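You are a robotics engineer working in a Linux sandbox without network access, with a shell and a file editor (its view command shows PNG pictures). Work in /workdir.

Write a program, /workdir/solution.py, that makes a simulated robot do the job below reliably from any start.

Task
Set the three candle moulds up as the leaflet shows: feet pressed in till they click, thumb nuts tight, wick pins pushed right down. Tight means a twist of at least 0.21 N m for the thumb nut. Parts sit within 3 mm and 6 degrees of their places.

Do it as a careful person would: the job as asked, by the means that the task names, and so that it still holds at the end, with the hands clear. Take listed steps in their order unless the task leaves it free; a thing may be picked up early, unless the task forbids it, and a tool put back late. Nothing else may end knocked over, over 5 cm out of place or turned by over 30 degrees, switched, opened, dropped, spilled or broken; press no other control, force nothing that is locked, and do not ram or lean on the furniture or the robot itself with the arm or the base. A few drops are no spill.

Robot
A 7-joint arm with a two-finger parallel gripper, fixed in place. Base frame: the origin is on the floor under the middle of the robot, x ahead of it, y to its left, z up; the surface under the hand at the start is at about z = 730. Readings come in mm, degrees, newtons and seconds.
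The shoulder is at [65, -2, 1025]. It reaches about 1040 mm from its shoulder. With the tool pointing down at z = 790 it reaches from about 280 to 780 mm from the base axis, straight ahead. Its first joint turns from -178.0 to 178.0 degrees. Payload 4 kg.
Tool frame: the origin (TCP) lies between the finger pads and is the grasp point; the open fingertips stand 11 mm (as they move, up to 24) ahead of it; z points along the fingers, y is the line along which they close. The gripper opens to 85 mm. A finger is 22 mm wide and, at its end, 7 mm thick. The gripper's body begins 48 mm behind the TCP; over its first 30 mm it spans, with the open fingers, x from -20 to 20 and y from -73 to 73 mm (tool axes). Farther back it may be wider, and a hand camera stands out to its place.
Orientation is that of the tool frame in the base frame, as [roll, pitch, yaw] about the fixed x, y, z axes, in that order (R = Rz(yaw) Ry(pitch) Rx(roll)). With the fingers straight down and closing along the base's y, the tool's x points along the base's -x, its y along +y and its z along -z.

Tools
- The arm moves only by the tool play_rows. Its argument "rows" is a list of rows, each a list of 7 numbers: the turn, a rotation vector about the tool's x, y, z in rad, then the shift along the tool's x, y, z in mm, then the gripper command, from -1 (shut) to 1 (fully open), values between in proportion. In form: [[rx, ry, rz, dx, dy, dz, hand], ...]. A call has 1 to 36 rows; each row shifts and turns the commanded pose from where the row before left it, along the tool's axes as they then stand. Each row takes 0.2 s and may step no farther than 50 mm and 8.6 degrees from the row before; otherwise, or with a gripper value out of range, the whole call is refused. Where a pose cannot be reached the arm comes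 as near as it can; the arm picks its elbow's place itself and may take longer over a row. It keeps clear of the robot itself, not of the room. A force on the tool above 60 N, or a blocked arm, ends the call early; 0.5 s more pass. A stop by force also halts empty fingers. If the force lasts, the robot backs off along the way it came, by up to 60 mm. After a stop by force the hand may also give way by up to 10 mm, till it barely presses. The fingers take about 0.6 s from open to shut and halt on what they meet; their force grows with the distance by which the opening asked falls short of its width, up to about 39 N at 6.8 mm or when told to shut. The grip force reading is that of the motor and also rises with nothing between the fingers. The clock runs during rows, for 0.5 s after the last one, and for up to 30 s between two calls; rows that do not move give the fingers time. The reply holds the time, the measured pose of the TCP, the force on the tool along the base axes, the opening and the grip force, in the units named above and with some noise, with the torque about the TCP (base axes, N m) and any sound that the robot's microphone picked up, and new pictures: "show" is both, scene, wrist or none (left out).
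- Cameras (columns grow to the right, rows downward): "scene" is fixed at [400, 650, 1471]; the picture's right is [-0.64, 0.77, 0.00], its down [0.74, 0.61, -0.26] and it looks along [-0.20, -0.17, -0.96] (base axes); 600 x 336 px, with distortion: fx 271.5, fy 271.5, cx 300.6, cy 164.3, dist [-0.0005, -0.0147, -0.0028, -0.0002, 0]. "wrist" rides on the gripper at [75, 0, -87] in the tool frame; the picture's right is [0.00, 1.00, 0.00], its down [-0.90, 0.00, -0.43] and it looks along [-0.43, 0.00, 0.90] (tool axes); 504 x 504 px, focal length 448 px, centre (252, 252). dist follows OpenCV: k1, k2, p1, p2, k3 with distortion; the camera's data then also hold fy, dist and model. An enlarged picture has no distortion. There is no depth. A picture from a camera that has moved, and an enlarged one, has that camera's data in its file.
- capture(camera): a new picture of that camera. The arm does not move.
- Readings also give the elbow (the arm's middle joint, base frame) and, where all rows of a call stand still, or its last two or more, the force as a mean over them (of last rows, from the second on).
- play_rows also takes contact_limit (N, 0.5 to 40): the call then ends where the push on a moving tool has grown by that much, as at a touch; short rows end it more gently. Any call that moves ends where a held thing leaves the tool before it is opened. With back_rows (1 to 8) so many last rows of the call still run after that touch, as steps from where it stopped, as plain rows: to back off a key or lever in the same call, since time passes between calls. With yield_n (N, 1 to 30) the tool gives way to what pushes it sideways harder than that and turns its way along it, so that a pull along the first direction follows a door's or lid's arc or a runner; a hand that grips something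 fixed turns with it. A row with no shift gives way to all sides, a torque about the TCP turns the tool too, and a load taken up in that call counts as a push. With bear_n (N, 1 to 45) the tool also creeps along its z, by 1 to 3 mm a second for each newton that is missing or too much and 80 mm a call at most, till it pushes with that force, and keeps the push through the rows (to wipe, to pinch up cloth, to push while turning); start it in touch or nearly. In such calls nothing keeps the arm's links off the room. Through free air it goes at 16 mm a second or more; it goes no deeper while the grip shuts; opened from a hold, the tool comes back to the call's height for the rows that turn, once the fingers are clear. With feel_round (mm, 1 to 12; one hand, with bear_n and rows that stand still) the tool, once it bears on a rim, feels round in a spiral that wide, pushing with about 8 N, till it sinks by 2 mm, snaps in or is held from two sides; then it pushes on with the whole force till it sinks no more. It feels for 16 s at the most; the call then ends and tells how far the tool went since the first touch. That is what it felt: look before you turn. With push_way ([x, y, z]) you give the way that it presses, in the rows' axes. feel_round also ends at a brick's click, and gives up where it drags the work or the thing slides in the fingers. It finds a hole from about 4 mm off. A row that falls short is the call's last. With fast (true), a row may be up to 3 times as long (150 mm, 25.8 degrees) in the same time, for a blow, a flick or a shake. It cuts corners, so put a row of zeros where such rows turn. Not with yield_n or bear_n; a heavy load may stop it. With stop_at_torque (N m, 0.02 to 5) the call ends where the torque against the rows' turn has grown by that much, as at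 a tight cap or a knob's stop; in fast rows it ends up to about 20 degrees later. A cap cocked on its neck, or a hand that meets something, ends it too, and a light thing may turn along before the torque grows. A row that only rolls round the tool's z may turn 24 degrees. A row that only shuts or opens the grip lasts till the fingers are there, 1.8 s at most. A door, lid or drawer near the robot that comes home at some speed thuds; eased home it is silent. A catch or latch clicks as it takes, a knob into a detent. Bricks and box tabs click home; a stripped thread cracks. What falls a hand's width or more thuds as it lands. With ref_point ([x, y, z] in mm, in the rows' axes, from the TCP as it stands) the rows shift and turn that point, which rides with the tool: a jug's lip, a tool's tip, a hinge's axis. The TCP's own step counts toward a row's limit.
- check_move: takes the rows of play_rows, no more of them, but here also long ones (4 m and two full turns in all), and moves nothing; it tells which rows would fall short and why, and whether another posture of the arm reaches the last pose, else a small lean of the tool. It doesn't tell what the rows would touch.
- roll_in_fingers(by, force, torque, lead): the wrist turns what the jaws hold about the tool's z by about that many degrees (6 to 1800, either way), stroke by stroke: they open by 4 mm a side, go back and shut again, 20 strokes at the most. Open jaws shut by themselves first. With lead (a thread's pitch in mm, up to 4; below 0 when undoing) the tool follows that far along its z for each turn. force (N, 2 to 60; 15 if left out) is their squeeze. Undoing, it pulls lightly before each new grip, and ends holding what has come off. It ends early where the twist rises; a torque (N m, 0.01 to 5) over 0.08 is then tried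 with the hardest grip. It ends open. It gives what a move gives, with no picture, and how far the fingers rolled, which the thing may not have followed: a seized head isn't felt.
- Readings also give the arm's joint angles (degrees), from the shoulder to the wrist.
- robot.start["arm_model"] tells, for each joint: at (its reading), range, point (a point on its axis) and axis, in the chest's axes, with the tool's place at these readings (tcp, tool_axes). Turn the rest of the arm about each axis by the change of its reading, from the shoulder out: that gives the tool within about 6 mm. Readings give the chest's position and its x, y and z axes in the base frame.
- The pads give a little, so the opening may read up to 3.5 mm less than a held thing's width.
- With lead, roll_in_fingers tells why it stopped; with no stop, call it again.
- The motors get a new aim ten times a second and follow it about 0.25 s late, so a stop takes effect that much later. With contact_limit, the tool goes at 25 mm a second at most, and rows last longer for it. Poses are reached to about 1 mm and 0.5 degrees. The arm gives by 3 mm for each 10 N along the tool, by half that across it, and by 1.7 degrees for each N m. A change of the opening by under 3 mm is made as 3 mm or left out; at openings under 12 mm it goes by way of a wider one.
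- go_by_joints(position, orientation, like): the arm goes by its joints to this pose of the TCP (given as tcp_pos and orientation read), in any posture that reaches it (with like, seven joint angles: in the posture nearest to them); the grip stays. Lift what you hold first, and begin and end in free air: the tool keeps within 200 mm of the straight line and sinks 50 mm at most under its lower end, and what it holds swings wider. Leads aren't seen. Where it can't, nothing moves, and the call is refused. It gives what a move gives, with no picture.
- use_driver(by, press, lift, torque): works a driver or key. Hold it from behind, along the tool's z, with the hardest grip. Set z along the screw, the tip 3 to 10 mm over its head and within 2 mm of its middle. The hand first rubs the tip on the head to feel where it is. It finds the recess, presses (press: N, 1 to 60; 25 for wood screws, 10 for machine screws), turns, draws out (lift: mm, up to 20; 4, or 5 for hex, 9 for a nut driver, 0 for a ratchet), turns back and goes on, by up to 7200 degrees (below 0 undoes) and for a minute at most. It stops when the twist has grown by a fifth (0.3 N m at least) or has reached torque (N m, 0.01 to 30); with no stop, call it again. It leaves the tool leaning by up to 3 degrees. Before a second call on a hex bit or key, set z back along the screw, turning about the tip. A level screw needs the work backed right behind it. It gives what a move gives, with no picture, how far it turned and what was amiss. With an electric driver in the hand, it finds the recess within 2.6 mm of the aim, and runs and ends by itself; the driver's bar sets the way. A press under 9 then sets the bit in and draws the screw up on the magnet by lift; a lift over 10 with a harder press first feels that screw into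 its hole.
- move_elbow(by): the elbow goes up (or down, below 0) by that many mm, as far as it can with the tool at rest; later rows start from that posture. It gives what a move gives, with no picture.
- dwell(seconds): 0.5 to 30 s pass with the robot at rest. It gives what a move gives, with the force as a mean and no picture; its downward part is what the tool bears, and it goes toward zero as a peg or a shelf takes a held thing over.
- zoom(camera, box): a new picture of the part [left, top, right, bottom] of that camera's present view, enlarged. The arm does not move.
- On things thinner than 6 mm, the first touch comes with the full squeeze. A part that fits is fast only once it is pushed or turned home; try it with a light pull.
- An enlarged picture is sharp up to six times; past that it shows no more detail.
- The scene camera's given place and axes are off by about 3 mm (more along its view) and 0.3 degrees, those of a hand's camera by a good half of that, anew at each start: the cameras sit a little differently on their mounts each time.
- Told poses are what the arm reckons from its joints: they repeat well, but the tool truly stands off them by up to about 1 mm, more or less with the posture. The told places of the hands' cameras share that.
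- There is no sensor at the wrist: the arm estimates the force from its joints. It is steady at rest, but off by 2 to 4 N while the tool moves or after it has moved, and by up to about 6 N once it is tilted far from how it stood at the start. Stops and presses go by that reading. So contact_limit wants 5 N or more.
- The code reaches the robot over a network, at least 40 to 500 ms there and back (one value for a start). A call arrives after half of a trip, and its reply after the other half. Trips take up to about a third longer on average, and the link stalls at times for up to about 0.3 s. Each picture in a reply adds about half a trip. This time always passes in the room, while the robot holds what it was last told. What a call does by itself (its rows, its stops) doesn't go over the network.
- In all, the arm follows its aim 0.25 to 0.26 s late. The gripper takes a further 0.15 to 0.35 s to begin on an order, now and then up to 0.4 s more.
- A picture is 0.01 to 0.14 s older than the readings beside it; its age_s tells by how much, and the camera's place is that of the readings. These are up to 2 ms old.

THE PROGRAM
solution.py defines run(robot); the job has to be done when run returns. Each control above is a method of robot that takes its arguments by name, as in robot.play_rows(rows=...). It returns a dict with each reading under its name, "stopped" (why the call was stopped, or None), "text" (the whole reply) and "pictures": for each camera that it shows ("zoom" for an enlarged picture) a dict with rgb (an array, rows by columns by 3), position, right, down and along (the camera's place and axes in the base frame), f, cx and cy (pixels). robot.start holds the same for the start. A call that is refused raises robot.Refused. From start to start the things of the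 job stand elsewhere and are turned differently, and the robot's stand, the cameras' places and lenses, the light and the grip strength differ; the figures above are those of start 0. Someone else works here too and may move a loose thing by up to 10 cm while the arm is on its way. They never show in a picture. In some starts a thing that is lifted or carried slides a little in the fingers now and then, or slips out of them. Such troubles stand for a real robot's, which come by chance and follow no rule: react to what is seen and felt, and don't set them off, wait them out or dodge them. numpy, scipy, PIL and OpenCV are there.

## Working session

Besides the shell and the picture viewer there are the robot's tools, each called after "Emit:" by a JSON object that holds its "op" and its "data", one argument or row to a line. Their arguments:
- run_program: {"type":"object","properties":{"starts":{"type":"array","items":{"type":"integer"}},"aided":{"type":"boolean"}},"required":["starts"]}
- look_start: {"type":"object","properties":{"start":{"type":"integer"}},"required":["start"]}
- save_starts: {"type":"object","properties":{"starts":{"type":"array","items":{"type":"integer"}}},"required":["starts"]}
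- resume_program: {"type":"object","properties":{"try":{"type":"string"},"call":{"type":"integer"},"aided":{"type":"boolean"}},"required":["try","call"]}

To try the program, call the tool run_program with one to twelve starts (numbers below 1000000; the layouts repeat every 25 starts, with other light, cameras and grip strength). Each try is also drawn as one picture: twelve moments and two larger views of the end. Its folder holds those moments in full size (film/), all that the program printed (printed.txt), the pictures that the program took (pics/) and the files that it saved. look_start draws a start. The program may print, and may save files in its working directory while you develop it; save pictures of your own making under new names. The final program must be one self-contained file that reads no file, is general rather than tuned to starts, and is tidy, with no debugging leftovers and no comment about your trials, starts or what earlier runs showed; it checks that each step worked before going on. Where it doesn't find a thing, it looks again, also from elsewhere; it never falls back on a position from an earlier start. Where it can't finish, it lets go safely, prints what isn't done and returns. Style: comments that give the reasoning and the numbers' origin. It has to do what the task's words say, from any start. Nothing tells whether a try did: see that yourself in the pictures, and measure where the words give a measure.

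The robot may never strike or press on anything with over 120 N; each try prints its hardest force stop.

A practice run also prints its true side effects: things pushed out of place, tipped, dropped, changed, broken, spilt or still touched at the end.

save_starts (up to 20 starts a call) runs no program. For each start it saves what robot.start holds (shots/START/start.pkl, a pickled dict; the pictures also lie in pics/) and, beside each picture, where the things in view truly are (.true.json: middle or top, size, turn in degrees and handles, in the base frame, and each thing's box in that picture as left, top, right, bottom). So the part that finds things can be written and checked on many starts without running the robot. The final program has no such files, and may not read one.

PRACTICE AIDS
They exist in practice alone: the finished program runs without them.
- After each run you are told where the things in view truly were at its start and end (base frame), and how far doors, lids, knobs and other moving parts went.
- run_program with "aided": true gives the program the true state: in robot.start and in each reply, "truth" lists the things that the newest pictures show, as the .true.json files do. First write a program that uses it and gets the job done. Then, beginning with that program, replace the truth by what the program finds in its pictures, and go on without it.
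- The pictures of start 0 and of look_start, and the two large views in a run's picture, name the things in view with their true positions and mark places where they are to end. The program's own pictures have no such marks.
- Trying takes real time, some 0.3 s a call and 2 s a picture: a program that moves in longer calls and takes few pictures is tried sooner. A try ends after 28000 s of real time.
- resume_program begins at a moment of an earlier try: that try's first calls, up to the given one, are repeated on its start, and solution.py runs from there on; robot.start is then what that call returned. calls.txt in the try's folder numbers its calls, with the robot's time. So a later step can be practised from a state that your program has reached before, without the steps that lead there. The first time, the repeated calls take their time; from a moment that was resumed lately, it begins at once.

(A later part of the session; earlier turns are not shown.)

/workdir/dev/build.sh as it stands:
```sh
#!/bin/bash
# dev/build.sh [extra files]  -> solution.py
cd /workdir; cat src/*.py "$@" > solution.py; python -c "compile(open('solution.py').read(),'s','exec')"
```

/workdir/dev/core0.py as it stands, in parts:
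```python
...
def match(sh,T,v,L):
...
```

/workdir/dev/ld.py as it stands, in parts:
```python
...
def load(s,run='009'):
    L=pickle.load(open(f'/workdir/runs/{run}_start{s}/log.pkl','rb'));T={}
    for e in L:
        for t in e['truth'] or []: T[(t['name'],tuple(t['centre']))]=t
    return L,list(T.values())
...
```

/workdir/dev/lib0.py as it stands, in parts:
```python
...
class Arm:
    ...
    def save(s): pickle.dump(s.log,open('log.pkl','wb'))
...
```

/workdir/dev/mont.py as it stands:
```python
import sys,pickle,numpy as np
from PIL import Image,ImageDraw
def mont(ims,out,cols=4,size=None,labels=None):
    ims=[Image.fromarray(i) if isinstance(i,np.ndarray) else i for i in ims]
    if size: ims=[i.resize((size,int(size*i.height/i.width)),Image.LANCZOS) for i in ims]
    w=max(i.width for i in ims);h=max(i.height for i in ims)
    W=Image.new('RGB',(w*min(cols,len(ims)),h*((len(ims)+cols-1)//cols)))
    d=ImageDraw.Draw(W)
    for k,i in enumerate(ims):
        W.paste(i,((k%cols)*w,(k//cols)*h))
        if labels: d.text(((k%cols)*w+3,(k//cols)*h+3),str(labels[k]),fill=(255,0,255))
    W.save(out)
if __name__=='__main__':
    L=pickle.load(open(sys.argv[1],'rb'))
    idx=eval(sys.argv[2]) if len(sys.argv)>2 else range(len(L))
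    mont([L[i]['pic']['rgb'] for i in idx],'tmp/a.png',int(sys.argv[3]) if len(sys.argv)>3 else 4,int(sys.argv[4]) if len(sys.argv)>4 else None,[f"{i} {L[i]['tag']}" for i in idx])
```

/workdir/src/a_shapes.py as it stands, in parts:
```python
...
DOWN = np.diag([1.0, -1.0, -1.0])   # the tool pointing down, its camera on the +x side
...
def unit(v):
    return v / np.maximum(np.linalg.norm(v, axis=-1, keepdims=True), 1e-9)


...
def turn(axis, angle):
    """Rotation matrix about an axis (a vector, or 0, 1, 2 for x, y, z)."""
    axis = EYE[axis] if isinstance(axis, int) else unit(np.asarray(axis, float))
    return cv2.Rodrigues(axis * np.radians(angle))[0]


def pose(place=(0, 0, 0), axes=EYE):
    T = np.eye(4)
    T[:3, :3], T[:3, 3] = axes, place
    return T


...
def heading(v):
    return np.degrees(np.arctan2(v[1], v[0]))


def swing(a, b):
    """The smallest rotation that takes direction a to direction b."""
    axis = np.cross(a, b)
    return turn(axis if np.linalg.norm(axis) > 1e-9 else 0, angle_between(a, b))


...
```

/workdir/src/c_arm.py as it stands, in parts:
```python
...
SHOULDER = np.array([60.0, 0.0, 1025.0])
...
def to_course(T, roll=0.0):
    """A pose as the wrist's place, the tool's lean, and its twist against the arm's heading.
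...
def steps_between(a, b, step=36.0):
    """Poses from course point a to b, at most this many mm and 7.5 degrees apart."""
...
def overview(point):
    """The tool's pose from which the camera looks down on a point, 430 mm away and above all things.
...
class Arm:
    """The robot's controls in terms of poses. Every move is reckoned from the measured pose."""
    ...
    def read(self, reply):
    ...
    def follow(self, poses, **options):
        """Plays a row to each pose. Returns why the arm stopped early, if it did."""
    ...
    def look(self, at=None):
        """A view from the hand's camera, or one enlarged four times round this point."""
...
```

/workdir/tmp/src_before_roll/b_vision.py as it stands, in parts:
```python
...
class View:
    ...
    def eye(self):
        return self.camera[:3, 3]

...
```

Emit:
{"op": "run_program", "data": {
  "starts": [211,227],
  "aided": true
}}

```text
start 211: the program ran to its end; ended at 7 s after 4 calls; force stops 0; side effects: none; picture: runs/045_start211/film.png
truly, at the start (base frame, mm): square mould tube middle [531.0, 86.0, 779.0], turned -61.0 degrees; wick pin middle [554.0, 430.0, 799.0], turned -90.0 degrees; round mould tube middle [276.0, 209.0, 779.0], turned -161.0 degrees; wick pin middle [554.0, 371.0, 799.0], turned -90.0 degrees; six-sided mould tube middle [267.0, 112.0, 779.0], turned -145.0 degrees; wick pin middle [554.0, 309.0, 799.0], turned -90.0 degrees; wick bridge middle [354.0, 201.0, 746.0], turned 85.0 degrees; square mould foot middle [437.0, 634.0, 753.0], turned 31.0 degrees; round mould foot middle [554.0, 606.0, 753.0], turned -91.0 degrees; six-sided mould foot middle [253.0, 626.0, 753.0], turned 134.0 degrees; thumb nut middle [259.0, 462.0, 747.0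], turned 2.0 degrees; thumb nut middle [242.0, 305.0, 742.0], turned 4.0 degrees
truly, at the end (base frame, mm): square mould tube middle [531.0, 86.0, 779.0], turned -61.0 degrees; wick pin middle [554.0, 430.0, 799.0], turned -90.0 degrees; round mould tube middle [276.0, 209.0, 779.0], turned -161.0 degrees; wick pin middle [554.0, 371.0, 799.0], turned -90.0 degrees; six-sided mould tube middle [267.0, 112.0, 779.0], turned -145.0 degrees; wick pin middle [554.0, 309.0, 799.0], turned -90.0 degrees; wick bridge middle [354.0, 201.0, 746.0], turned 85.0 degrees; square mould foot middle [437.0, 634.0, 753.0], turned 31.0 degrees; round mould foot middle [554.0, 606.0, 753.0], turned -91.0 degrees; six-sided mould foot middle [253.0, 626.0, 753.0], turned 134.0 degrees; thumb nut middle [259.0, 462.0, 747.0], turned 2.0 degrees; thumb nut middle [242.0, 305.0, 742.0], turned 4.0 degrees; leaf cloth middle [584.0, -62.0, 751.0], its own corners [[485.0, -50.0, 740.0], [573.0, -29.0, 731.0], [739.0, 1.0, 740.0], [584.0, -172.0, 732.0]], 28% lying open; candle tin lid middle [680.0, 110.0, 737.0], turned -90.0 degrees; gift candle tin middle [770.0, 110.0, 752.0], turned -90.0 degrees
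clock: 0.0
tcp_pos: [94.1, 364.1, 1075.7]
orientation: [180.0, 0.0, -180.0]
wrist_force: [0.0, 0.0, 0.0]
moment: [0.0, 0.0, 0.0]
gripper_width: 85.1
grip_force: 0.1
joint angles: [84.0, 7.7, -0.4, 92.6, 0.0, 79.6, 95.6]
elbow: [71.1, 56.1, 1441.9]
chest position: [0.1, -0.1, 1025.0]
chest axes: [[1.0, -0.0002, 0.0], [0.0002, 1.0, 0.0], [0.0, 0.0, 1.0]]
dict_keys(['stopped', 'text', 'every row is in reach', 'truth', 'pictures'])
every row is in reach
None [37.9, 5.5, 42.5, 101.4, -6.9, 49.8, 6.8]
refused it found no way there; nothing moved
refused it found no way there; nothing moved

start 227: the program ran to its end; ended at 8 s after 4 calls; force stops 0; side effects: none; picture: runs/045_start227/film.png
truly, at the start (base frame, mm): square mould tube middle [340.0, 17.0, 751.0], turned -162.0 degrees; wick pin middle [554.0, 430.0, 799.0], turned -90.0 degrees; round mould tube middle [419.0, 169.0, 779.0], turned 166.0 degrees; wick pin middle [554.0, 371.0, 799.0], turned -90.0 degrees; six-sided mould tube middle [257.0, 309.0, 779.0], turned -74.0 degrees; wick pin middle [554.0, 309.0, 799.0], turned -90.0 degrees; wick bridge middle [348.0, 370.0, 746.0], turned -90.0 degrees; square mould foot middle [442.0, 557.0, 753.0], turned -54.0 degrees; round mould foot middle [443.0, 652.0, 753.0], turned -156.0 degrees; six-sided mould foot middle [360.0, 643.0, 753.0], turned -107.0 degrees; thumb nut middle [242.0, 466.0, 742.0], turned -110.0 degrees; thumb nut middle [259.0, 216.0, 747.0], turned -90.0 degrees
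truly, at the end (base frame, mm): square mould tube middle [340.0, 17.0, 751.0], turned -162.0 degrees; wick pin middle [554.0, 430.0, 799.0], turned -90.0 degrees; round mould tube middle [419.0, 169.0, 779.0], turned 166.0 degrees; wick pin middle [554.0, 371.0, 799.0], turned -90.0 degrees; six-sided mould tube middle [257.0, 309.0, 779.0], turned -74.0 degrees; wick pin middle [554.0, 309.0, 799.0], turned -90.0 degrees; wick bridge middle [348.0, 370.0, 746.0], turned -90.0 degrees; square mould foot middle [442.0, 557.0, 753.0], turned -54.0 degrees; round mould foot middle [443.0, 652.0, 753.0], turned -156.0 degrees; six-sided mould foot middle [360.0, 643.0, 753.0], turned -107.0 degrees; thumb nut middle [242.0, 466.0, 742.0], turned -110.0 degrees; thumb nut middle [259.0, 216.0, 747.0], turned -90.0 degrees; leaf cloth middle [584.0, -62.0, 751.0], its own corners [[485.0, -50.0, 740.0], [573.0, -29.0, 731.0], [739.0, 1.0, 740.0], [584.0, -172.0, 732.0]], 28% lying open; candle tin lid middle [680.0, 110.0, 737.0], turned -90.0 degrees; gift candle tin middle [770.0, 110.0, 752.0], turned -90.0 degrees
clock: 0.0
tcp_pos: [51.6, 372.7, 1079.4]
orientation: [179.9, 0.0, 180.0]
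wrist_force: [0.0, 0.0, 0.0]
moment: [0.0, 0.0, 0.0]
gripper_width: 85.2
grip_force: 0.0
joint angles: [91.0, 8.5, -0.1, 91.0, 0.0, 80.4, 88.9]
elbow: [63.9, 62.1, 1441.0]
chest position: [-0.1, 0.0, 1024.8]
chest axes: [[1.0, -0.0002, 0.0], [0.0002, 1.0, 0.0], [0.0, 0.0, 1.0]]
dict_keys(['stopped', 'text', 'every row is in reach', 'truth', 'pictures'])
every row is in reach
None [37.8, 5.2, 42.0, 101.5, -6.4, 49.7, 6.6]
refused it found no way there; nothing moved
refused it found no way there; nothing moved
```

```bash
cd /workdir && cat > tmp/x5.py <<'E'

def run(robot):
    arm = Arm(robot)
    a = to_course(arm.tool, arm.roll)
    arm.follow(steps_between(a, to_course(pose([520, -150, 1000], DOWN))))
    W = np.array([520, -150, 1309.5])
    for d in ([-0.1, 1, 0], [-0.35, 0.9, 0.15], [-0.6, 0.75, 0.15]):
        R0 = arm.tool[:3, :3]; poses = []
        for t in np.linspace(0, 1, 18)[1:]:
            R = swing(R0[:, 2], unit(R0[:, 2] * (1 - t) + unit(np.array(d, float)) * t)) @ R0
            poses.append(pose(W + 309.5 * R[:, 2], R))
        arm.follow(poses); print(arm.stopped, arm.joints, arm.tool[:3, 3])
        arm.look()
E
dev/build.sh tmp/x5.py
```

```text
(no output)
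```

Emit:
{"op": "run_program", "data": {
  "starts": [211,227],
  "aided": true
}}

```text
start 211: the program ran to its end; ended at 20 s after 7 calls; force stops 0; side effects: none; picture: runs/046_start211/film.png
truly, at the start (base frame, mm): square mould tube middle [531.0, 86.0, 779.0], turned -61.0 degrees; wick pin middle [554.0, 430.0, 799.0], turned -90.0 degrees; round mould tube middle [276.0, 209.0, 779.0], turned -161.0 degrees; wick pin middle [554.0, 371.0, 799.0], turned -90.0 degrees; six-sided mould tube middle [267.0, 112.0, 779.0], turned -145.0 degrees; wick pin middle [554.0, 309.0, 799.0], turned -90.0 degrees; wick bridge middle [354.0, 201.0, 746.0], turned 85.0 degrees; square mould foot middle [437.0, 634.0, 753.0], turned 31.0 degrees; round mould foot middle [554.0, 606.0, 753.0], turned -91.0 degrees; six-sided mould foot middle [253.0, 626.0, 753.0], turned 134.0 degrees; thumb nut middle [259.0, 462.0, 747.0], turned 2.0 degrees; thumb nut middle [242.0, 305.0, 742.0], turned 4.0 degrees
truly, at the end (base frame, mm): square mould tube middle [531.0, 86.0, 779.0], turned -61.0 degrees; wick pin middle [554.0, 430.0, 799.0], turned -90.0 degrees; round mould tube middle [276.0, 209.0, 779.0], turned -161.0 degrees; wick pin middle [554.0, 371.0, 799.0], turned -90.0 degrees; six-sided mould tube middle [267.0, 112.0, 779.0], turned -145.0 degrees; wick pin middle [554.0, 309.0, 799.0], turned -90.0 degrees; wick bridge middle [354.0, 201.0, 746.0], turned 85.0 degrees; square mould foot middle [437.0, 634.0, 753.0], turned 31.0 degrees; round mould foot middle [554.0, 606.0, 753.0], turned -91.0 degrees; six-sided mould foot middle [253.0, 626.0, 753.0], turned 134.0 degrees; thumb nut middle [259.0, 462.0, 747.0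], turned 2.0 degrees; thumb nut middle [242.0, 305.0, 742.0], turned 4.0 degrees
None [-24.6, 26.6, -10.3, 80.7, -79.1, 108.9, 12.1] [ 490.4  158.4 1310.7]
None [-48.5, 35.2, -53.1, 80.5, -67.3, 107.1, 5.4] [ 409.11787299  134.69502504 1355.07739959]
None [-56.0, 51.4, -84.8, 80.3, -48.9, 105.1, -6.4] [ 328.67643497   89.17391396 1357.26544495]

start 227: the program ran to its end; ended at 22 s after 7 calls; force stops 0; side effects: none; picture: runs/046_start227/film.png
truly, at the start (base frame, mm): square mould tube middle [340.0, 17.0, 751.0], turned -162.0 degrees; wick pin middle [554.0, 430.0, 799.0], turned -90.0 degrees; round mould tube middle [419.0, 169.0, 779.0], turned 166.0 degrees; wick pin middle [554.0, 371.0, 799.0], turned -90.0 degrees; six-sided mould tube middle [257.0, 309.0, 779.0], turned -74.0 degrees; wick pin middle [554.0, 309.0, 799.0], turned -90.0 degrees; wick bridge middle [348.0, 370.0, 746.0], turned -90.0 degrees; square mould foot middle [442.0, 557.0, 753.0], turned -54.0 degrees; round mould foot middle [443.0, 652.0, 753.0], turned -156.0 degrees; six-sided mould foot middle [360.0, 643.0, 753.0], turned -107.0 degrees; thumb nut middle [242.0, 466.0, 742.0], turned -110.0 degrees; thumb nut middle [259.0, 216.0, 747.0], turned -90.0 degrees
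truly, at the end (base frame, mm): square mould tube middle [340.0, 17.0, 751.0], turned -162.0 degrees; wick pin middle [554.0, 430.0, 799.0], turned -90.0 degrees; round mould tube middle [419.0, 169.0, 779.0], turned 166.0 degrees; wick pin middle [554.0, 371.0, 799.0], turned -90.0 degrees; six-sided mould tube middle [257.0, 309.0, 779.0], turned -74.0 degrees; wick pin middle [554.0, 309.0, 799.0], turned -90.0 degrees; wick bridge middle [348.0, 370.0, 746.0], turned -90.0 degrees; square mould foot middle [442.0, 557.0, 753.0], turned -54.0 degrees; round mould foot middle [443.0, 652.0, 753.0], turned -156.0 degrees; six-sided mould foot middle [360.0, 643.0, 753.0], turned -107.0 degrees; thumb nut middle [242.0, 466.0, 742.0], turned -110.0 degrees; thumb nut middle [259.0, 216.0, 747.0], turned -90.0 degrees
None [-24.6, 26.5, -10.4, 80.9, -78.9, 108.5, 12.4] [ 490.7  159.7 1309.3]
None [-48.6, 35.2, -52.9, 80.6, -67.6, 107.3, 5.8] [ 408.93168663  134.0976675  1355.8309297 ]
None [-56.1, 51.5, -84.9, 79.8, -48.6, 105.4, -6.7] [ 329.29697868   88.15680162 1357.76925314]
```

```bash
cd /workdir && python - <<'E'
import glob
from PIL import Image
ds=sorted(glob.glob('runs/046*')); W=Image.new('RGB',(3*420,2*420))
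for i,d in enumerate(ds):
    for k,f in enumerate(sorted(glob.glob(d+'/pics/*wrist.png'))[1:]):
        W.paste(Image.open(f).convert('RGB').resize((420,420)),(k*420,i*420))
W.save('tmp/a.png')
E
```

```text
(no output)
```

View /workdir/tmp/a.png

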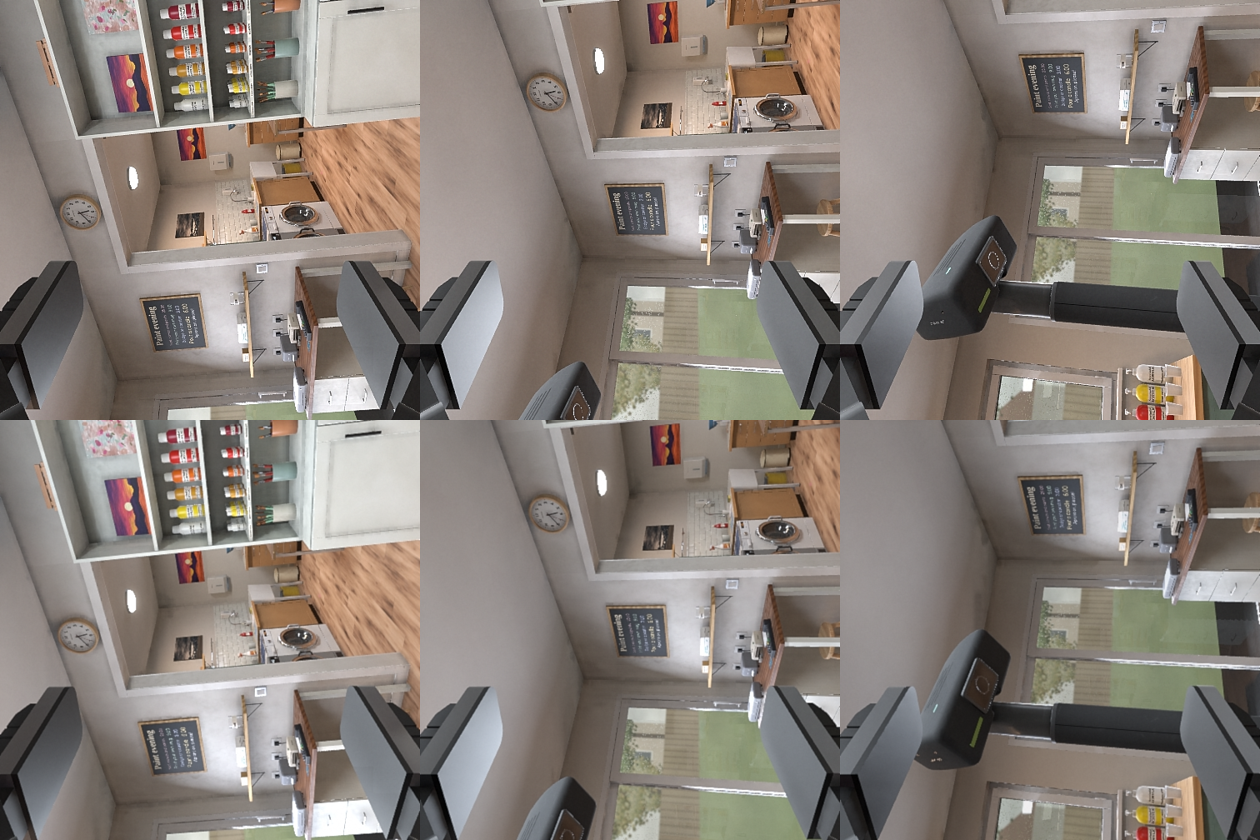

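```bash
cd /workdir && cat > tmp/h1.py <<'E'
exec(open('dev/ld.py').read())
def ray(j,p):
    R=np.c_[j['right'],j['down'],j['along']]; return np.array(j['position']),unit(R@[(p[0]-j['cx'])/j['f'],(p[1]-j['cy'])/j['f'],1])
def tri(rs):
    A=sum(np.eye(3)-np.outer(d,d) for _,d in rs); return np.linalg.solve(A,sum((np.eye(3)-np.outer(d,d))@o for o,d in rs))
for s,p2,p3,cs in ((211,(192,492),(184,311),[(180,258),(212,280),(172,398),(95,395),(100,360),(410,370)]),(227,None,(171,317),[(170,252),(203,272),(165,412),(92,410),(95,370),(410,372)])):
    J=[json.load(open(f)) for f in sorted(glob.glob(f'runs/046_start{s}/pics/*wrist.json'))[1:]]
    if p2: P=tri([ray(J[1],p2),ray(J[2],p3)]); print(P)
    o,d=ray(J[2],p3); dist=np.linalg.norm(P-o)
    for c in [p3]+cs:
        o,d=ray(J[2],c); print(s,c,(o+d*dist).round())
E
python tmp/h1.py
```

```text
[ -28.58  216.72 1492.  ]
211 (184, 311) [ -28.  216. 1494.]
211 (180, 258) [  -5.  270. 1501.]
211 (212, 280) [ -24.  253. 1466.]
211 (172, 398) [ -47.  124. 1496.]
211 (95, 395) [ -18.  116. 1569.]
211 (100, 360) [ -13.  151. 1570.]
211 (410, 370) [ -54.  175. 1247.]
227 (171, 317) [ -27.  207. 1505.]
227 (170, 252) [   0.  274. 1510.]
227 (203, 272) [ -18.  259. 1474.]
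227 (165, 412) [ -48.  108. 1499.]
227 (92, 410) [ -21.  101. 1568.]
227 (95, 370) [ -14.  140. 1572.]
227 (410, 372) [ -54.  172. 1245.]
```

```bash
cd /workdir && cat >> tmp/h1.py <<'E'
print()
for r,p in (('043_start211',(341,100)),('043_start227',(206,112)),('027_start106',(365,95)),('027_start113',(380,217)),('029_start136',(440,225))):
    j=json.load(open(f'runs/{r}/pics/000_scene.json')); o,d=ray(j,p); print(r,(o+d*(745-o[2])/d[2]).round())
for P in ([30,350],[30,640],[10,650],[10,360],[100,380],[130,600]):
    c=to_course(overview(np.array([*P,730.]))); print(P,c[:3].round(),heading(c[:3]-SHOULDER).round())
E
python tmp/h1.py | tail -11
```

```text
043_start211 [-59. 176. 745.]
043_start227 [-46. 168. 745.]
027_start106 [-49. 175. 745.]
027_start113 [-51. 219. 745.]
029_start136 [-27. 172. 745.]
[30, 350] [  40.  232. 1381.] 95.0
[30, 640] [  41.  399. 1344.] 93.0
[10, 650] [  29.  405. 1343.] 94.0
[10, 360] [  27.  237. 1380.] 98.0
[100, 380] [  86.  249. 1378.] 84.0
[130, 600] [ 104.  376. 1350.] 83.0
```

```bash
cd /workdir && cat > tmp/h2.py <<'E'
exec(open('dev/ld.py').read())
import types
S=pickle.load(open('shots/170/start.pkl','rb')); m=S['arm_model']
print({k:np.round(v,2).tolist() for k,v in m.items() if k!='range'}, S['chest position'])
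def pts(j):
    P=[np.array(p,float) for p in m['point']]+[np.array(m['tcp'],float)]
    for i in reversed(range(7)):
        R=turn(m['axis'][i],j[i]-m['at'][i]); c=np.array(m['point'][i])
        for k in range(i+1,8): P[k]=R@(P[k]-c)+c
    return np.array(P)+S['chest position']
head=np.array([[-30,y,1510] for y in range(120,260,20)]); mast=np.array([[-52,175,z] for z in range(750,1480,20)])
for d in sorted(sum([glob.glob(f'runs/{a}*') for a in sys.argv[1:]],[])):
    out=[]
    for l in open(d+'/arm.txt'):
        g=re.match(r'(\d+) (\w+) (\d+) (\S+) (\[.*?\]) (\[.*?\]) (\[.*?\]) (\[.*?\]) (\S+) (\[.*?\]) (.*)',l); P=pts(eval(g[10]))
        up,fo,ha=(np.linspace(P[a],P[b],12) for a,b in ((1,3),(3,5),(5,7)))
        D=lambda a,b: np.linalg.norm(a[:,None]-b,axis=2).min()
        out.append([int(g[1]),D(np.r_[up,fo,ha],head),D(up,mast),D(fo,mast),D(ha,mast)])
    out=np.array(out)
    if out[:,1:].min()<135: print(d[5:],[(int(out[out[:,k].argmin(),0]),int(out[:,k].min())) for k in (1,2,3,4)],'BODY' if 'body' in open(d+'/arm.txt').read() else '')
E
python tmp/h2.py 026 027 029 035 043; head -14 runs/035_start170/arm.txt | cut -c1-200
```

```text
1 play_rows 4 1.4 [260.6, 411.8, 1070.2] [179.9, 0.0, -180.0] [0.5, 0.1, -0.7] [0.04, 0.19, -0.18] 85.1 [61.7, 20.4, -3.2, 76.9, 1.1, 82.6, 115.2] None
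2 play_rows 21 6.2 [262.1, 452.6, 1078.0] [179.9, -26.1, 66.1] [1.2, 1.2, -0.1] [-0.1, 0.22, -0.11] 85.1 [77.2, 7.6, 13.2, 98.4, -3.2, 48.1, 3.1] None
4 play_rows 7 10.8 [295.3, 434.3, 1077.8] [180.0, -26.5, 61.4] [-0.9, 0.8, 1.3] [-0.23, 0.05, -0.23] 85.1 [74.3, 7.1, 14.8, 99.2, -3.4, 47.4, 3.1] None
6 play_rows 13 14.4 [32.3, 323.7, 1085.5] [-179.9, -17.5, 95.0] [0.6, 0.7, -0.5] [0.0, 0.2, 0.03] 85.1 [90.7, -10.5, -2.9, 111.1, -1.2, 61.9, 1.8] None
8 play_rows 11 17.3 [215.7, 318.5, 1085.4] [179.8, -19.1, 63.9] [0.1, -0.1, -0.3] [0.25, -0.11, -0.08] 85.1 [78.1, -7.9, 12.1, 109.5, 2.9, 59.2, -3.0] None
10 play_rows 10 19.9 [394.5, 306.3, 1080.9] [179.9, -24.0, 42.6] [0.2, 0.5, 0.1] [-0.27, -0.03, -0.01] 85.1 [64.0, 2.8, 23.1, 102.3, -2.0, 51.1, 2.3] None
12 play_rows 10 22.6 [564.5, 298.3, 1070.6] [-179.8, -31.1, 30.3] [0.4, 0.4, -0.1] [-0.06, 0.07, -0.02] 85.1 [51.5, 18.1, 28.9, 90.3, -16.1, 43.3, 12.9] None
14 play_rows 13 25.9 [555.8, 536.9, 1056.2] [-179.8, -38.4, 47.2] [0.7, 0.3, 0.1] [0.03, 0.29, -0.18] 85.1 [58.0, 34.2, 20.0, 70.9, -20.2, 39.1, 13.6] None
16 play_rows 10 28.5 [382.8, 542.9, 1066.9] [-179.7, -33.3, 58.9] [0.8, 0.2, 0.2] [-0.24, 0.1, -0.06] 85.1 [72.2, 22.7, 19.4, 84.4, -13.7, 41.3, 10.3] None
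18 play_rows 10 31.2 [205.8, 547.3, 1072.3] [179.7, -30.0, 75.0] [1.9, 0.6, -0.7] [-0.04, 0.33, 0.0] 85.1 [84.9, 15.1, 12.7, 91.9, -5.4, 43.4, 4.4] None
20 play_rows 10 33.9 [34.6, 548.5, 1073.8] [180.0, -29.0, 92.7] [0.8, 0.8, -1.0] [-0.03, 0.11, -0.09] 85.1 [84.3, 13.9, -10.4, 92.9, 4.3, 44.5, -3.4] None
22 play_rows 24 39.3 [331.3, 500.4, 915.0] [179.8, -0.1, -163.4] [0.5, 1.0, -1.6] [-0.06, 0.05, -0.06] 85.1 [48.6, 43.9, -25.4, 70.0, 18.2, 69.9, 122.7] None
24 play_rows 18 43.6 [329.9, 499.3, 915.6] [-180.0, 0.0, 106.9] [0.3, -0.2, -0.9] [0.06, 0.15, -0.07] 85.1 [59.9, 41.1, -3.0, 70.9, 2.1, 68.1, 43.9] None
26 play_rows 18 47.9 [329.8, 499.1, 915.6] [-179.8, -0.1, 16.2] [1.3, 0.8, -0.2] [-0.14, 0.07, -0.23] 85.1 [70.7, 41.2, 17.5, 71.8, -12.3, 68.6, -36.5] NoneTraceback (most recent call last):
  File "/workdir/tmp/h2.py", line 4, in <module>
    print({k:np.round(v,2).tolist() for k,v in m.items() if k!='range'}, S['chest position'])
             ~~~~~~~~^^^^^
    return _wrapfunc(a, 'round', decimals=decimals, out=out)
    return _wrapit(obj, method, *args, **kwds)
    result = getattr(arr, method)(*args, **kwds)
numpy._core._exceptions._UFuncOutputCastingError: Cannot cast ufunc 'multiply' output from dtype('float64') to dtype('bool') with casting rule 'same_kind'
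```

```bash
cd /workdir && sed -i "s/^print({k:np.round.*$/print(m)/" tmp/h2.py; python tmp/h2.py 026 027 029 035 043
```

```text
{'at': [62.26, 22.64, -2.25, 86.4, 0.9, 70.95, 115.38], 'range': [[-175.0, 175.0], [-126.0, 126.0], [-175.0, 175.0], [2.0, 145.0], [-175.0, 175.0], [-117.0, 117.0], [-175.0, 175.0]], 'point': [[60.0, 0.0, -128.4], [64.8, -2.5, 0.0], [108.1, 66.2, 194.2], [140.0, 140.7, 388.4], [218.7, 321.5, 320.6], [261.4, 412.1, 286.1], [261.3, 412.2, 118.6]], 'axis': [[0.0, 0.0, 1.0], [-0.8851, 0.4654, 0.0], [-0.1792, -0.3408, -0.9229], [-0.9013, 0.4329, 0.0151], [-0.4049, -0.8543, 0.326], [-0.9036, 0.4284, 0.0003], [0.0001, -0.0006, 1.0]], 'slides': [False, False, False, False, False, False, False], 'tcp': [261.2, 412.3, -23.4], 'tool_axes': [[-1.0, -0.0003, 0.0001], [-0.0003, 1.0, 0.0006], [-0.0001, 0.0006, -1.0]]}
026_start14 [(44, 119), (44, 121), (44, 121), (10, 273)] 
026_start2 [(2, 132), (305, 92), (2, 118), (2, 209)] 
026_start20 [(34, 111), (37, 98), (22, 98), (8, 109)] 
026_start22 [(10, 130), (282, 146), (282, 160), (282, 279)] 
027_start100 [(2, 151), (98, 121), (6, 168), (246, 210)] 
027_start103 [(182, 117), (182, 94), (182, 94), (12, 306)] 
027_start104 [(205, 139), (251, 95), (205, 109), (10, 268)] 
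027_start106 [(34, 111), (279, 91), (279, 98), (2, 208)] 
027_start107 [(8, 155), (107, 104), (107, 128), (351, 260)] 
027_start111 [(2, 121), (46, 80), (2, 107), (2, 208)] 
027_start113 [(14, 124), (131, 90), (12, 113), (16, 301)] 
027_start115 [(4, 122), (369, 134), (4, 108), (4, 209)] 
029_start110 [(12, 124), (12, 158), (12, 158), (10, 331)] 
029_start117 [(226, 90), (210, 71), (226, 105), (4, 300)] 
029_start119 [(2, 123), (171, 124), (2, 109), (2, 208)] 
029_start121 [(8, 154), (95, 123), (94, 137), (94, 294)] 
029_start123 [(206, 157), (314, 113), (314, 163), (10, 267)] 
029_start129 [(12, 154), (256, 133), (12, 182), (12, 270)] 
029_start136 [(16, 128), (309, 141), (16, 140), (309, 142)] 
029_start140 [(523, 134), (523, 113), (523, 113), (44, 292)] 
035_start129 [(12, 153), (279, 119), (12, 181), (12, 268)] 
035_start152 [(2, 150), (145, 47), (145, 108), (10, 269)] 
035_start153 [(2, 123), (232, 135), (2, 109), (2, 208)] 
035_start155 [(16, 122), (16, 131), (16, 131), (14, 274)] 
035_start156 [(277, 145), (277, 93), (277, 100), (277, 235)] 
035_start159 [(1, 131), (1, 122), (1, 117), (2, 210)] 
035_start164 [(8, 155), (277, 122), (277, 135), (277, 162)] 
035_start170 [(32, 131), (172, 53), (180, 97), (6, 109)] 
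043_start152 [(2, 150), (145, 53), (296, 136), (10, 271)] 
043_start202 [(10, 158), (145, 84), (295, 139), (10, 269)] 
043_start211 [(3, 129), (2, 170), (3, 127), (3, 233)] BODY
043_start213 [(2, 150), (138, 95), (121, 159), (10, 298)] 
043_start218 [(16, 104), (16, 107), (16, 107), (14, 300)] 
043_start222 [(33, 123), (33, 160), (33, 160), (35, 341)] 
043_start227 [(5, 118), (1, 162), (4, 109), (4, 212)] BODY
043_start232 [(2, 141), (94, 87), (6, 151), (10, 296)] 
043_start237 [(356, 129), (358, 122), (358, 122), (409, 268)] 
043_start242 [(4, 149), (192, 132), (4, 174), (4, 300)] 
```

```bash
cd /workdir && grep -E '^(14[2-9]|150) ' runs/035_start152/arm.txt | cut -c1-220; echo; grep -E '^(14[2-9]|150) ' runs/043_start152/arm.txt | cut -c1-220; echo; grep -E '^(17[0-9]|180) ' runs/035_start170/arm.txt | cut -c1-220; echo;  grep -E '^(22[4-8]) ' runs/029_start117/arm.txt | cut -c1-220; grep -E '^(3[2-8]) ' runs/026_start20/arm.txt | cut -c1-220
```

```text
142 play_rows 3 271.6 [294.3, 582.6, 813.3] [180.0, -45.4, 45.1] [1.6, 1.8, 1.2] [-0.13, 0.12, -0.19] 42.8 [104.2, 51.3, 37.5, 110.4, -2.9, -11.6, -39.9] None
143 play_rows 5 273.6 [294.1, 583.5, 807.4] [180.0, -45.4, 45.1] [1.8, 0.3, 2.0] [0.08, 0.0, 0.0] 42.8 [104.1, 52.1, 37.3, 110.3, -3.3, -12.2, -40.0] stopped in row 5: the force on the tool changed by as much as was aske
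144 play_rows 1 275.0 [293.3, 583.0, 807.5] [180.0, -45.4, 45.1] [2.3, 0.9, 1.6] [0.01, 0.02, -0.04] 53.0 [104.2, 52.1, 37.4, 110.4, -3.4, -12.3, -40.0] None
145 play_rows 4 276.8 [263.1, 552.9, 849.5] [180.0, -45.4, 45.2] [3.4, 0.3, 2.3] [0.0, 0.37, -0.09] 53.0 [111.7, 45.3, 42.2, 116.8, -4.7, -9.9, -38.6] None
146 play_rows 1 277.9 [263.2, 553.2, 849.6] [180.0, -45.4, 45.2] [3.5, 0.2, 2.2] [0.02, 0.37, -0.08] 53.0 [111.6, 45.3, 42.2, 116.7, -4.7, -9.8, -38.6] None
147 play_rows 15 285.7 [300.8, 589.2, 870.2] [-179.7, 0.0, 44.8] [1.9, 1.3, 0.9] [-0.05, 0.06, -0.29] 53.0 [50.4, 61.3, -49.3, 53.6, -137.7, -79.7, 136.1] None
149 play_rows 2 287.8 [299.9, 588.5, 846.3] [179.8, 0.1, 45.3] [0.9, -1.1, 0.2] [0.16, -0.12, -0.1] 53.0 [50.4, 62.9, -48.9, 55.2, -136.5, -77.5, 135.5] None
150 play_rows 1 288.9 [299.9, 589.5, 832.9] [179.8, 0.1, 45.3] [1.3, 0.7, 1.4] [-0.07, -0.16, -0.22] 53.0 [50.4, 63.9, -48.7, 55.9, -135.9, -76.1, 135.0] None

142 play_rows 3 274.2 [291.5, 589.0, 813.2] [179.6, -45.0, 0.4] [2.5, -0.2, 1.5] [0.14, 0.46, 0.13] 43.2 [108.7, 63.8, 41.0, 75.3, 12.3, 46.9, -96.4] None
143 play_rows 5 276.3 [291.7, 589.3, 807.8] [179.6, -45.1, 0.4] [1.9, 0.3, 3.2] [0.07, 0.44, 0.1] 43.2 [108.7, 64.4, 40.9, 75.2, 12.2, 46.6, -96.7] stopped in row 5: the force on the tool changed by as much as was asked;
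144 play_rows 1 277.9 [291.8, 589.3, 807.9] [179.6, -45.1, 0.4] [2.0, 0.3, 2.9] [0.1, 0.46, 0.09] 53.0 [108.7, 64.4, 40.9, 75.2, 12.2, 46.6, -96.7] None
145 play_rows 4 279.6 [248.5, 589.3, 850.3] [179.7, -45.1, 0.5] [1.5, 0.7, 1.1] [0.05, -0.08, -0.36] 53.0 [109.5, 58.3, 33.5, 74.5, 21.2, 54.2, -102.8] None
146 play_rows 1 280.7 [249.4, 589.3, 849.9] [179.6, -45.1, 0.5] [1.3, 0.7, 1.0] [0.02, -0.1, -0.38] 53.0 [109.4, 58.4, 33.5, 74.5, 21.2, 54.2, -102.7] None
147 play_rows 15 284.5 [300.5, 588.9, 870.6] [-179.9, 0.3, -0.2] [1.2, 0.5, -0.1] [0.09, 0.08, -0.34] 53.0 [70.9, 53.2, 8.3, 54.9, -7.2, 72.4, -63.9] None
149 play_rows 2 286.4 [300.1, 589.1, 846.0] [-180.0, 0.3, -0.2] [2.1, -1.8, 1.8] [0.37, 0.03, -0.08] 53.0 [70.9, 54.6, 8.1, 56.6, -7.4, 69.3, -63.8] None
150 play_rows 1 287.5 [300.6, 590.3, 834.1] [179.9, -0.4, 0.3] [1.1, -1.1, 1.1] [0.2, 0.02, -0.18] 53.0 [71.4, 55.4, 8.3, 57.3, -6.9, 67.7, -63.7] None

170 play_rows 1 268.3 [658.8, 340.7, 761.9] [178.9, -45.7, 0.2] [1.5, 0.6, 0.2] [-0.07, 0.24, -0.33] 47.5 [66.8, 64.5, 41.7, 93.6, -8.0, -0.1, -48.0] None
171 play_rows 6 270.1 [658.6, 340.8, 811.6] [178.9, -45.6, 0.2] [2.0, 1.0, -2.1] [-0.1, 0.08, -0.28] 47.5 [67.3, 58.6, 42.7, 94.1, -6.5, 4.1, -45.8] None
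172 play_rows 31 277.1 [82.6, 452.7, 858.2] [179.6, 44.8, 149.8] [2.2, 1.6, -0.3] [-0.15, 0.27, -0.39] 47.5 [109.8, 53.7, 6.4, 75.0, 25.4, 85.8, 35.7] None
174 play_rows 1 278.0 [82.8, 454.7, 857.4] [179.9, 44.3, 149.9] [2.4, 1.6, -0.3] [-0.07, 0.28, -0.44] 47.5 [109.4, 53.7, 6.2, 74.7, 25.2, 85.6, 36.0] None
175 play_rows 3 280.4 [83.4, 454.7, 811.7] [179.9, 44.4, 150.0] [2.4, 0.3, -0.6] [0.12, 0.21, -0.48] 47.5 [108.5, 57.9, 4.6, 75.3, 26.2, 81.8, 33.0] None
176 play_rows 5 282.1 [83.1, 455.1, 807.4] [179.9, 44.3, 149.9] [1.8, 0.1, 1.4] [0.05, 0.18, -0.24] 47.5 [108.5, 58.3, 4.5, 75.3, 26.2, 81.4, 32.7] stopped in row 5: the force on the tool changed by as much as was asked;
177 play_rows 1 283.0 [83.1, 455.1, 807.4] [179.8, 44.3, 150.0] [1.7, 0.1, 0.9] [0.04, 0.14, -0.23] 58.7 [108.5, 58.3, 4.5, 75.3, 26.2, 81.4, 32.8] None
178 play_rows 4 284.4 [46.0, 475.3, 850.3] [179.8, 44.2, 150.0] [2.9, 0.7, 0.2] [0.15, 0.32, -0.43] 58.7 [109.0, 57.8, 0.1, 66.3, 27.4, 91.8, 33.0] None
179 play_rows 1 285.2 [46.2, 475.2, 850.1] [179.8, 44.3, 150.0] [2.8, 1.0, 0.4] [0.13, 0.33, -0.45] 58.7 [109.0, 57.9, 0.1, 66.2, 27.4, 91.8, 33.0] None
180 play_rows 31 292.2 [90.3, 451.9, 871.2] [-179.6, -0.1, -7.6] [1.1, 0.6, -0.5] [-0.04, 0.06, -0.03] 58.7 [97.8, 30.9, 17.1, 101.0, -11.4, 49.4, -83.2] None

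224 play_rows 22 412.7 [451.6, 195.6, 1080.8] [180.0, -23.3, 26.7] [0.7, 1.3, -0.7] [-0.17, 0.09, -0.02] 56.7 [110.1, 12.3, 99.7, 104.9, -21.6, 55.7, 23.0] None
226 play_rows 10 415.6 [361.9, 316.9, 1081.8] [-179.9, -23.3, 45.9] [0.9, -0.4, -0.3] [0.11, 0.12, 0.05] 56.7 [129.8, 13.1, 100.3, 104.8, -22.5, 56.3, 23.3] None
228 play_rows 1 417.1 [362.0, 316.8, 1081.8] [-179.9, -23.3, 45.9] [0.8, -0.4, -0.3] [0.11, 0.11, 0.05] 56.7 [129.8, 13.1, 100.3, 104.8, -22.5, 56.3, 23.3] None
32 play_rows 27 95.8 [310.1, 492.5, 1074.6] [179.9, -29.3, 63.1] [-2.1, -1.0, -0.3] [0.35, -0.03, -0.07] 85.3 [89.0, 14.6, 33.6, 93.7, -14.6, 45.4, 12.4] None
34 play_rows 10 98.8 [172.1, 541.9, 1074.9] [-179.7, -29.6, 78.5] [-0.5, 0.0, 1.5] [0.13, 0.15, 0.09] 85.3 [99.5, 14.2, 27.8, 93.7, -12.8, 44.8, 11.3] None
36 play_rows 1 101.6 [172.1, 541.8, 1073.8] [-179.7, -29.6, 78.5] [0.7, 0.4, 1.5] [0.0, 0.36, 0.18] 59.3 [99.4, 14.2, 27.8, 93.8, -12.9, 44.6, 11.3] None
37 play_rows 23 106.9 [102.8, 517.1, 829.9] [-179.8, 15.1, 155.9] [-1.6, -1.9, 0.1] [0.26, -0.08, 0.1] 59.3 [96.1, 45.7, 5.5, 81.5, 11.0, 60.3, 57.7] None
```

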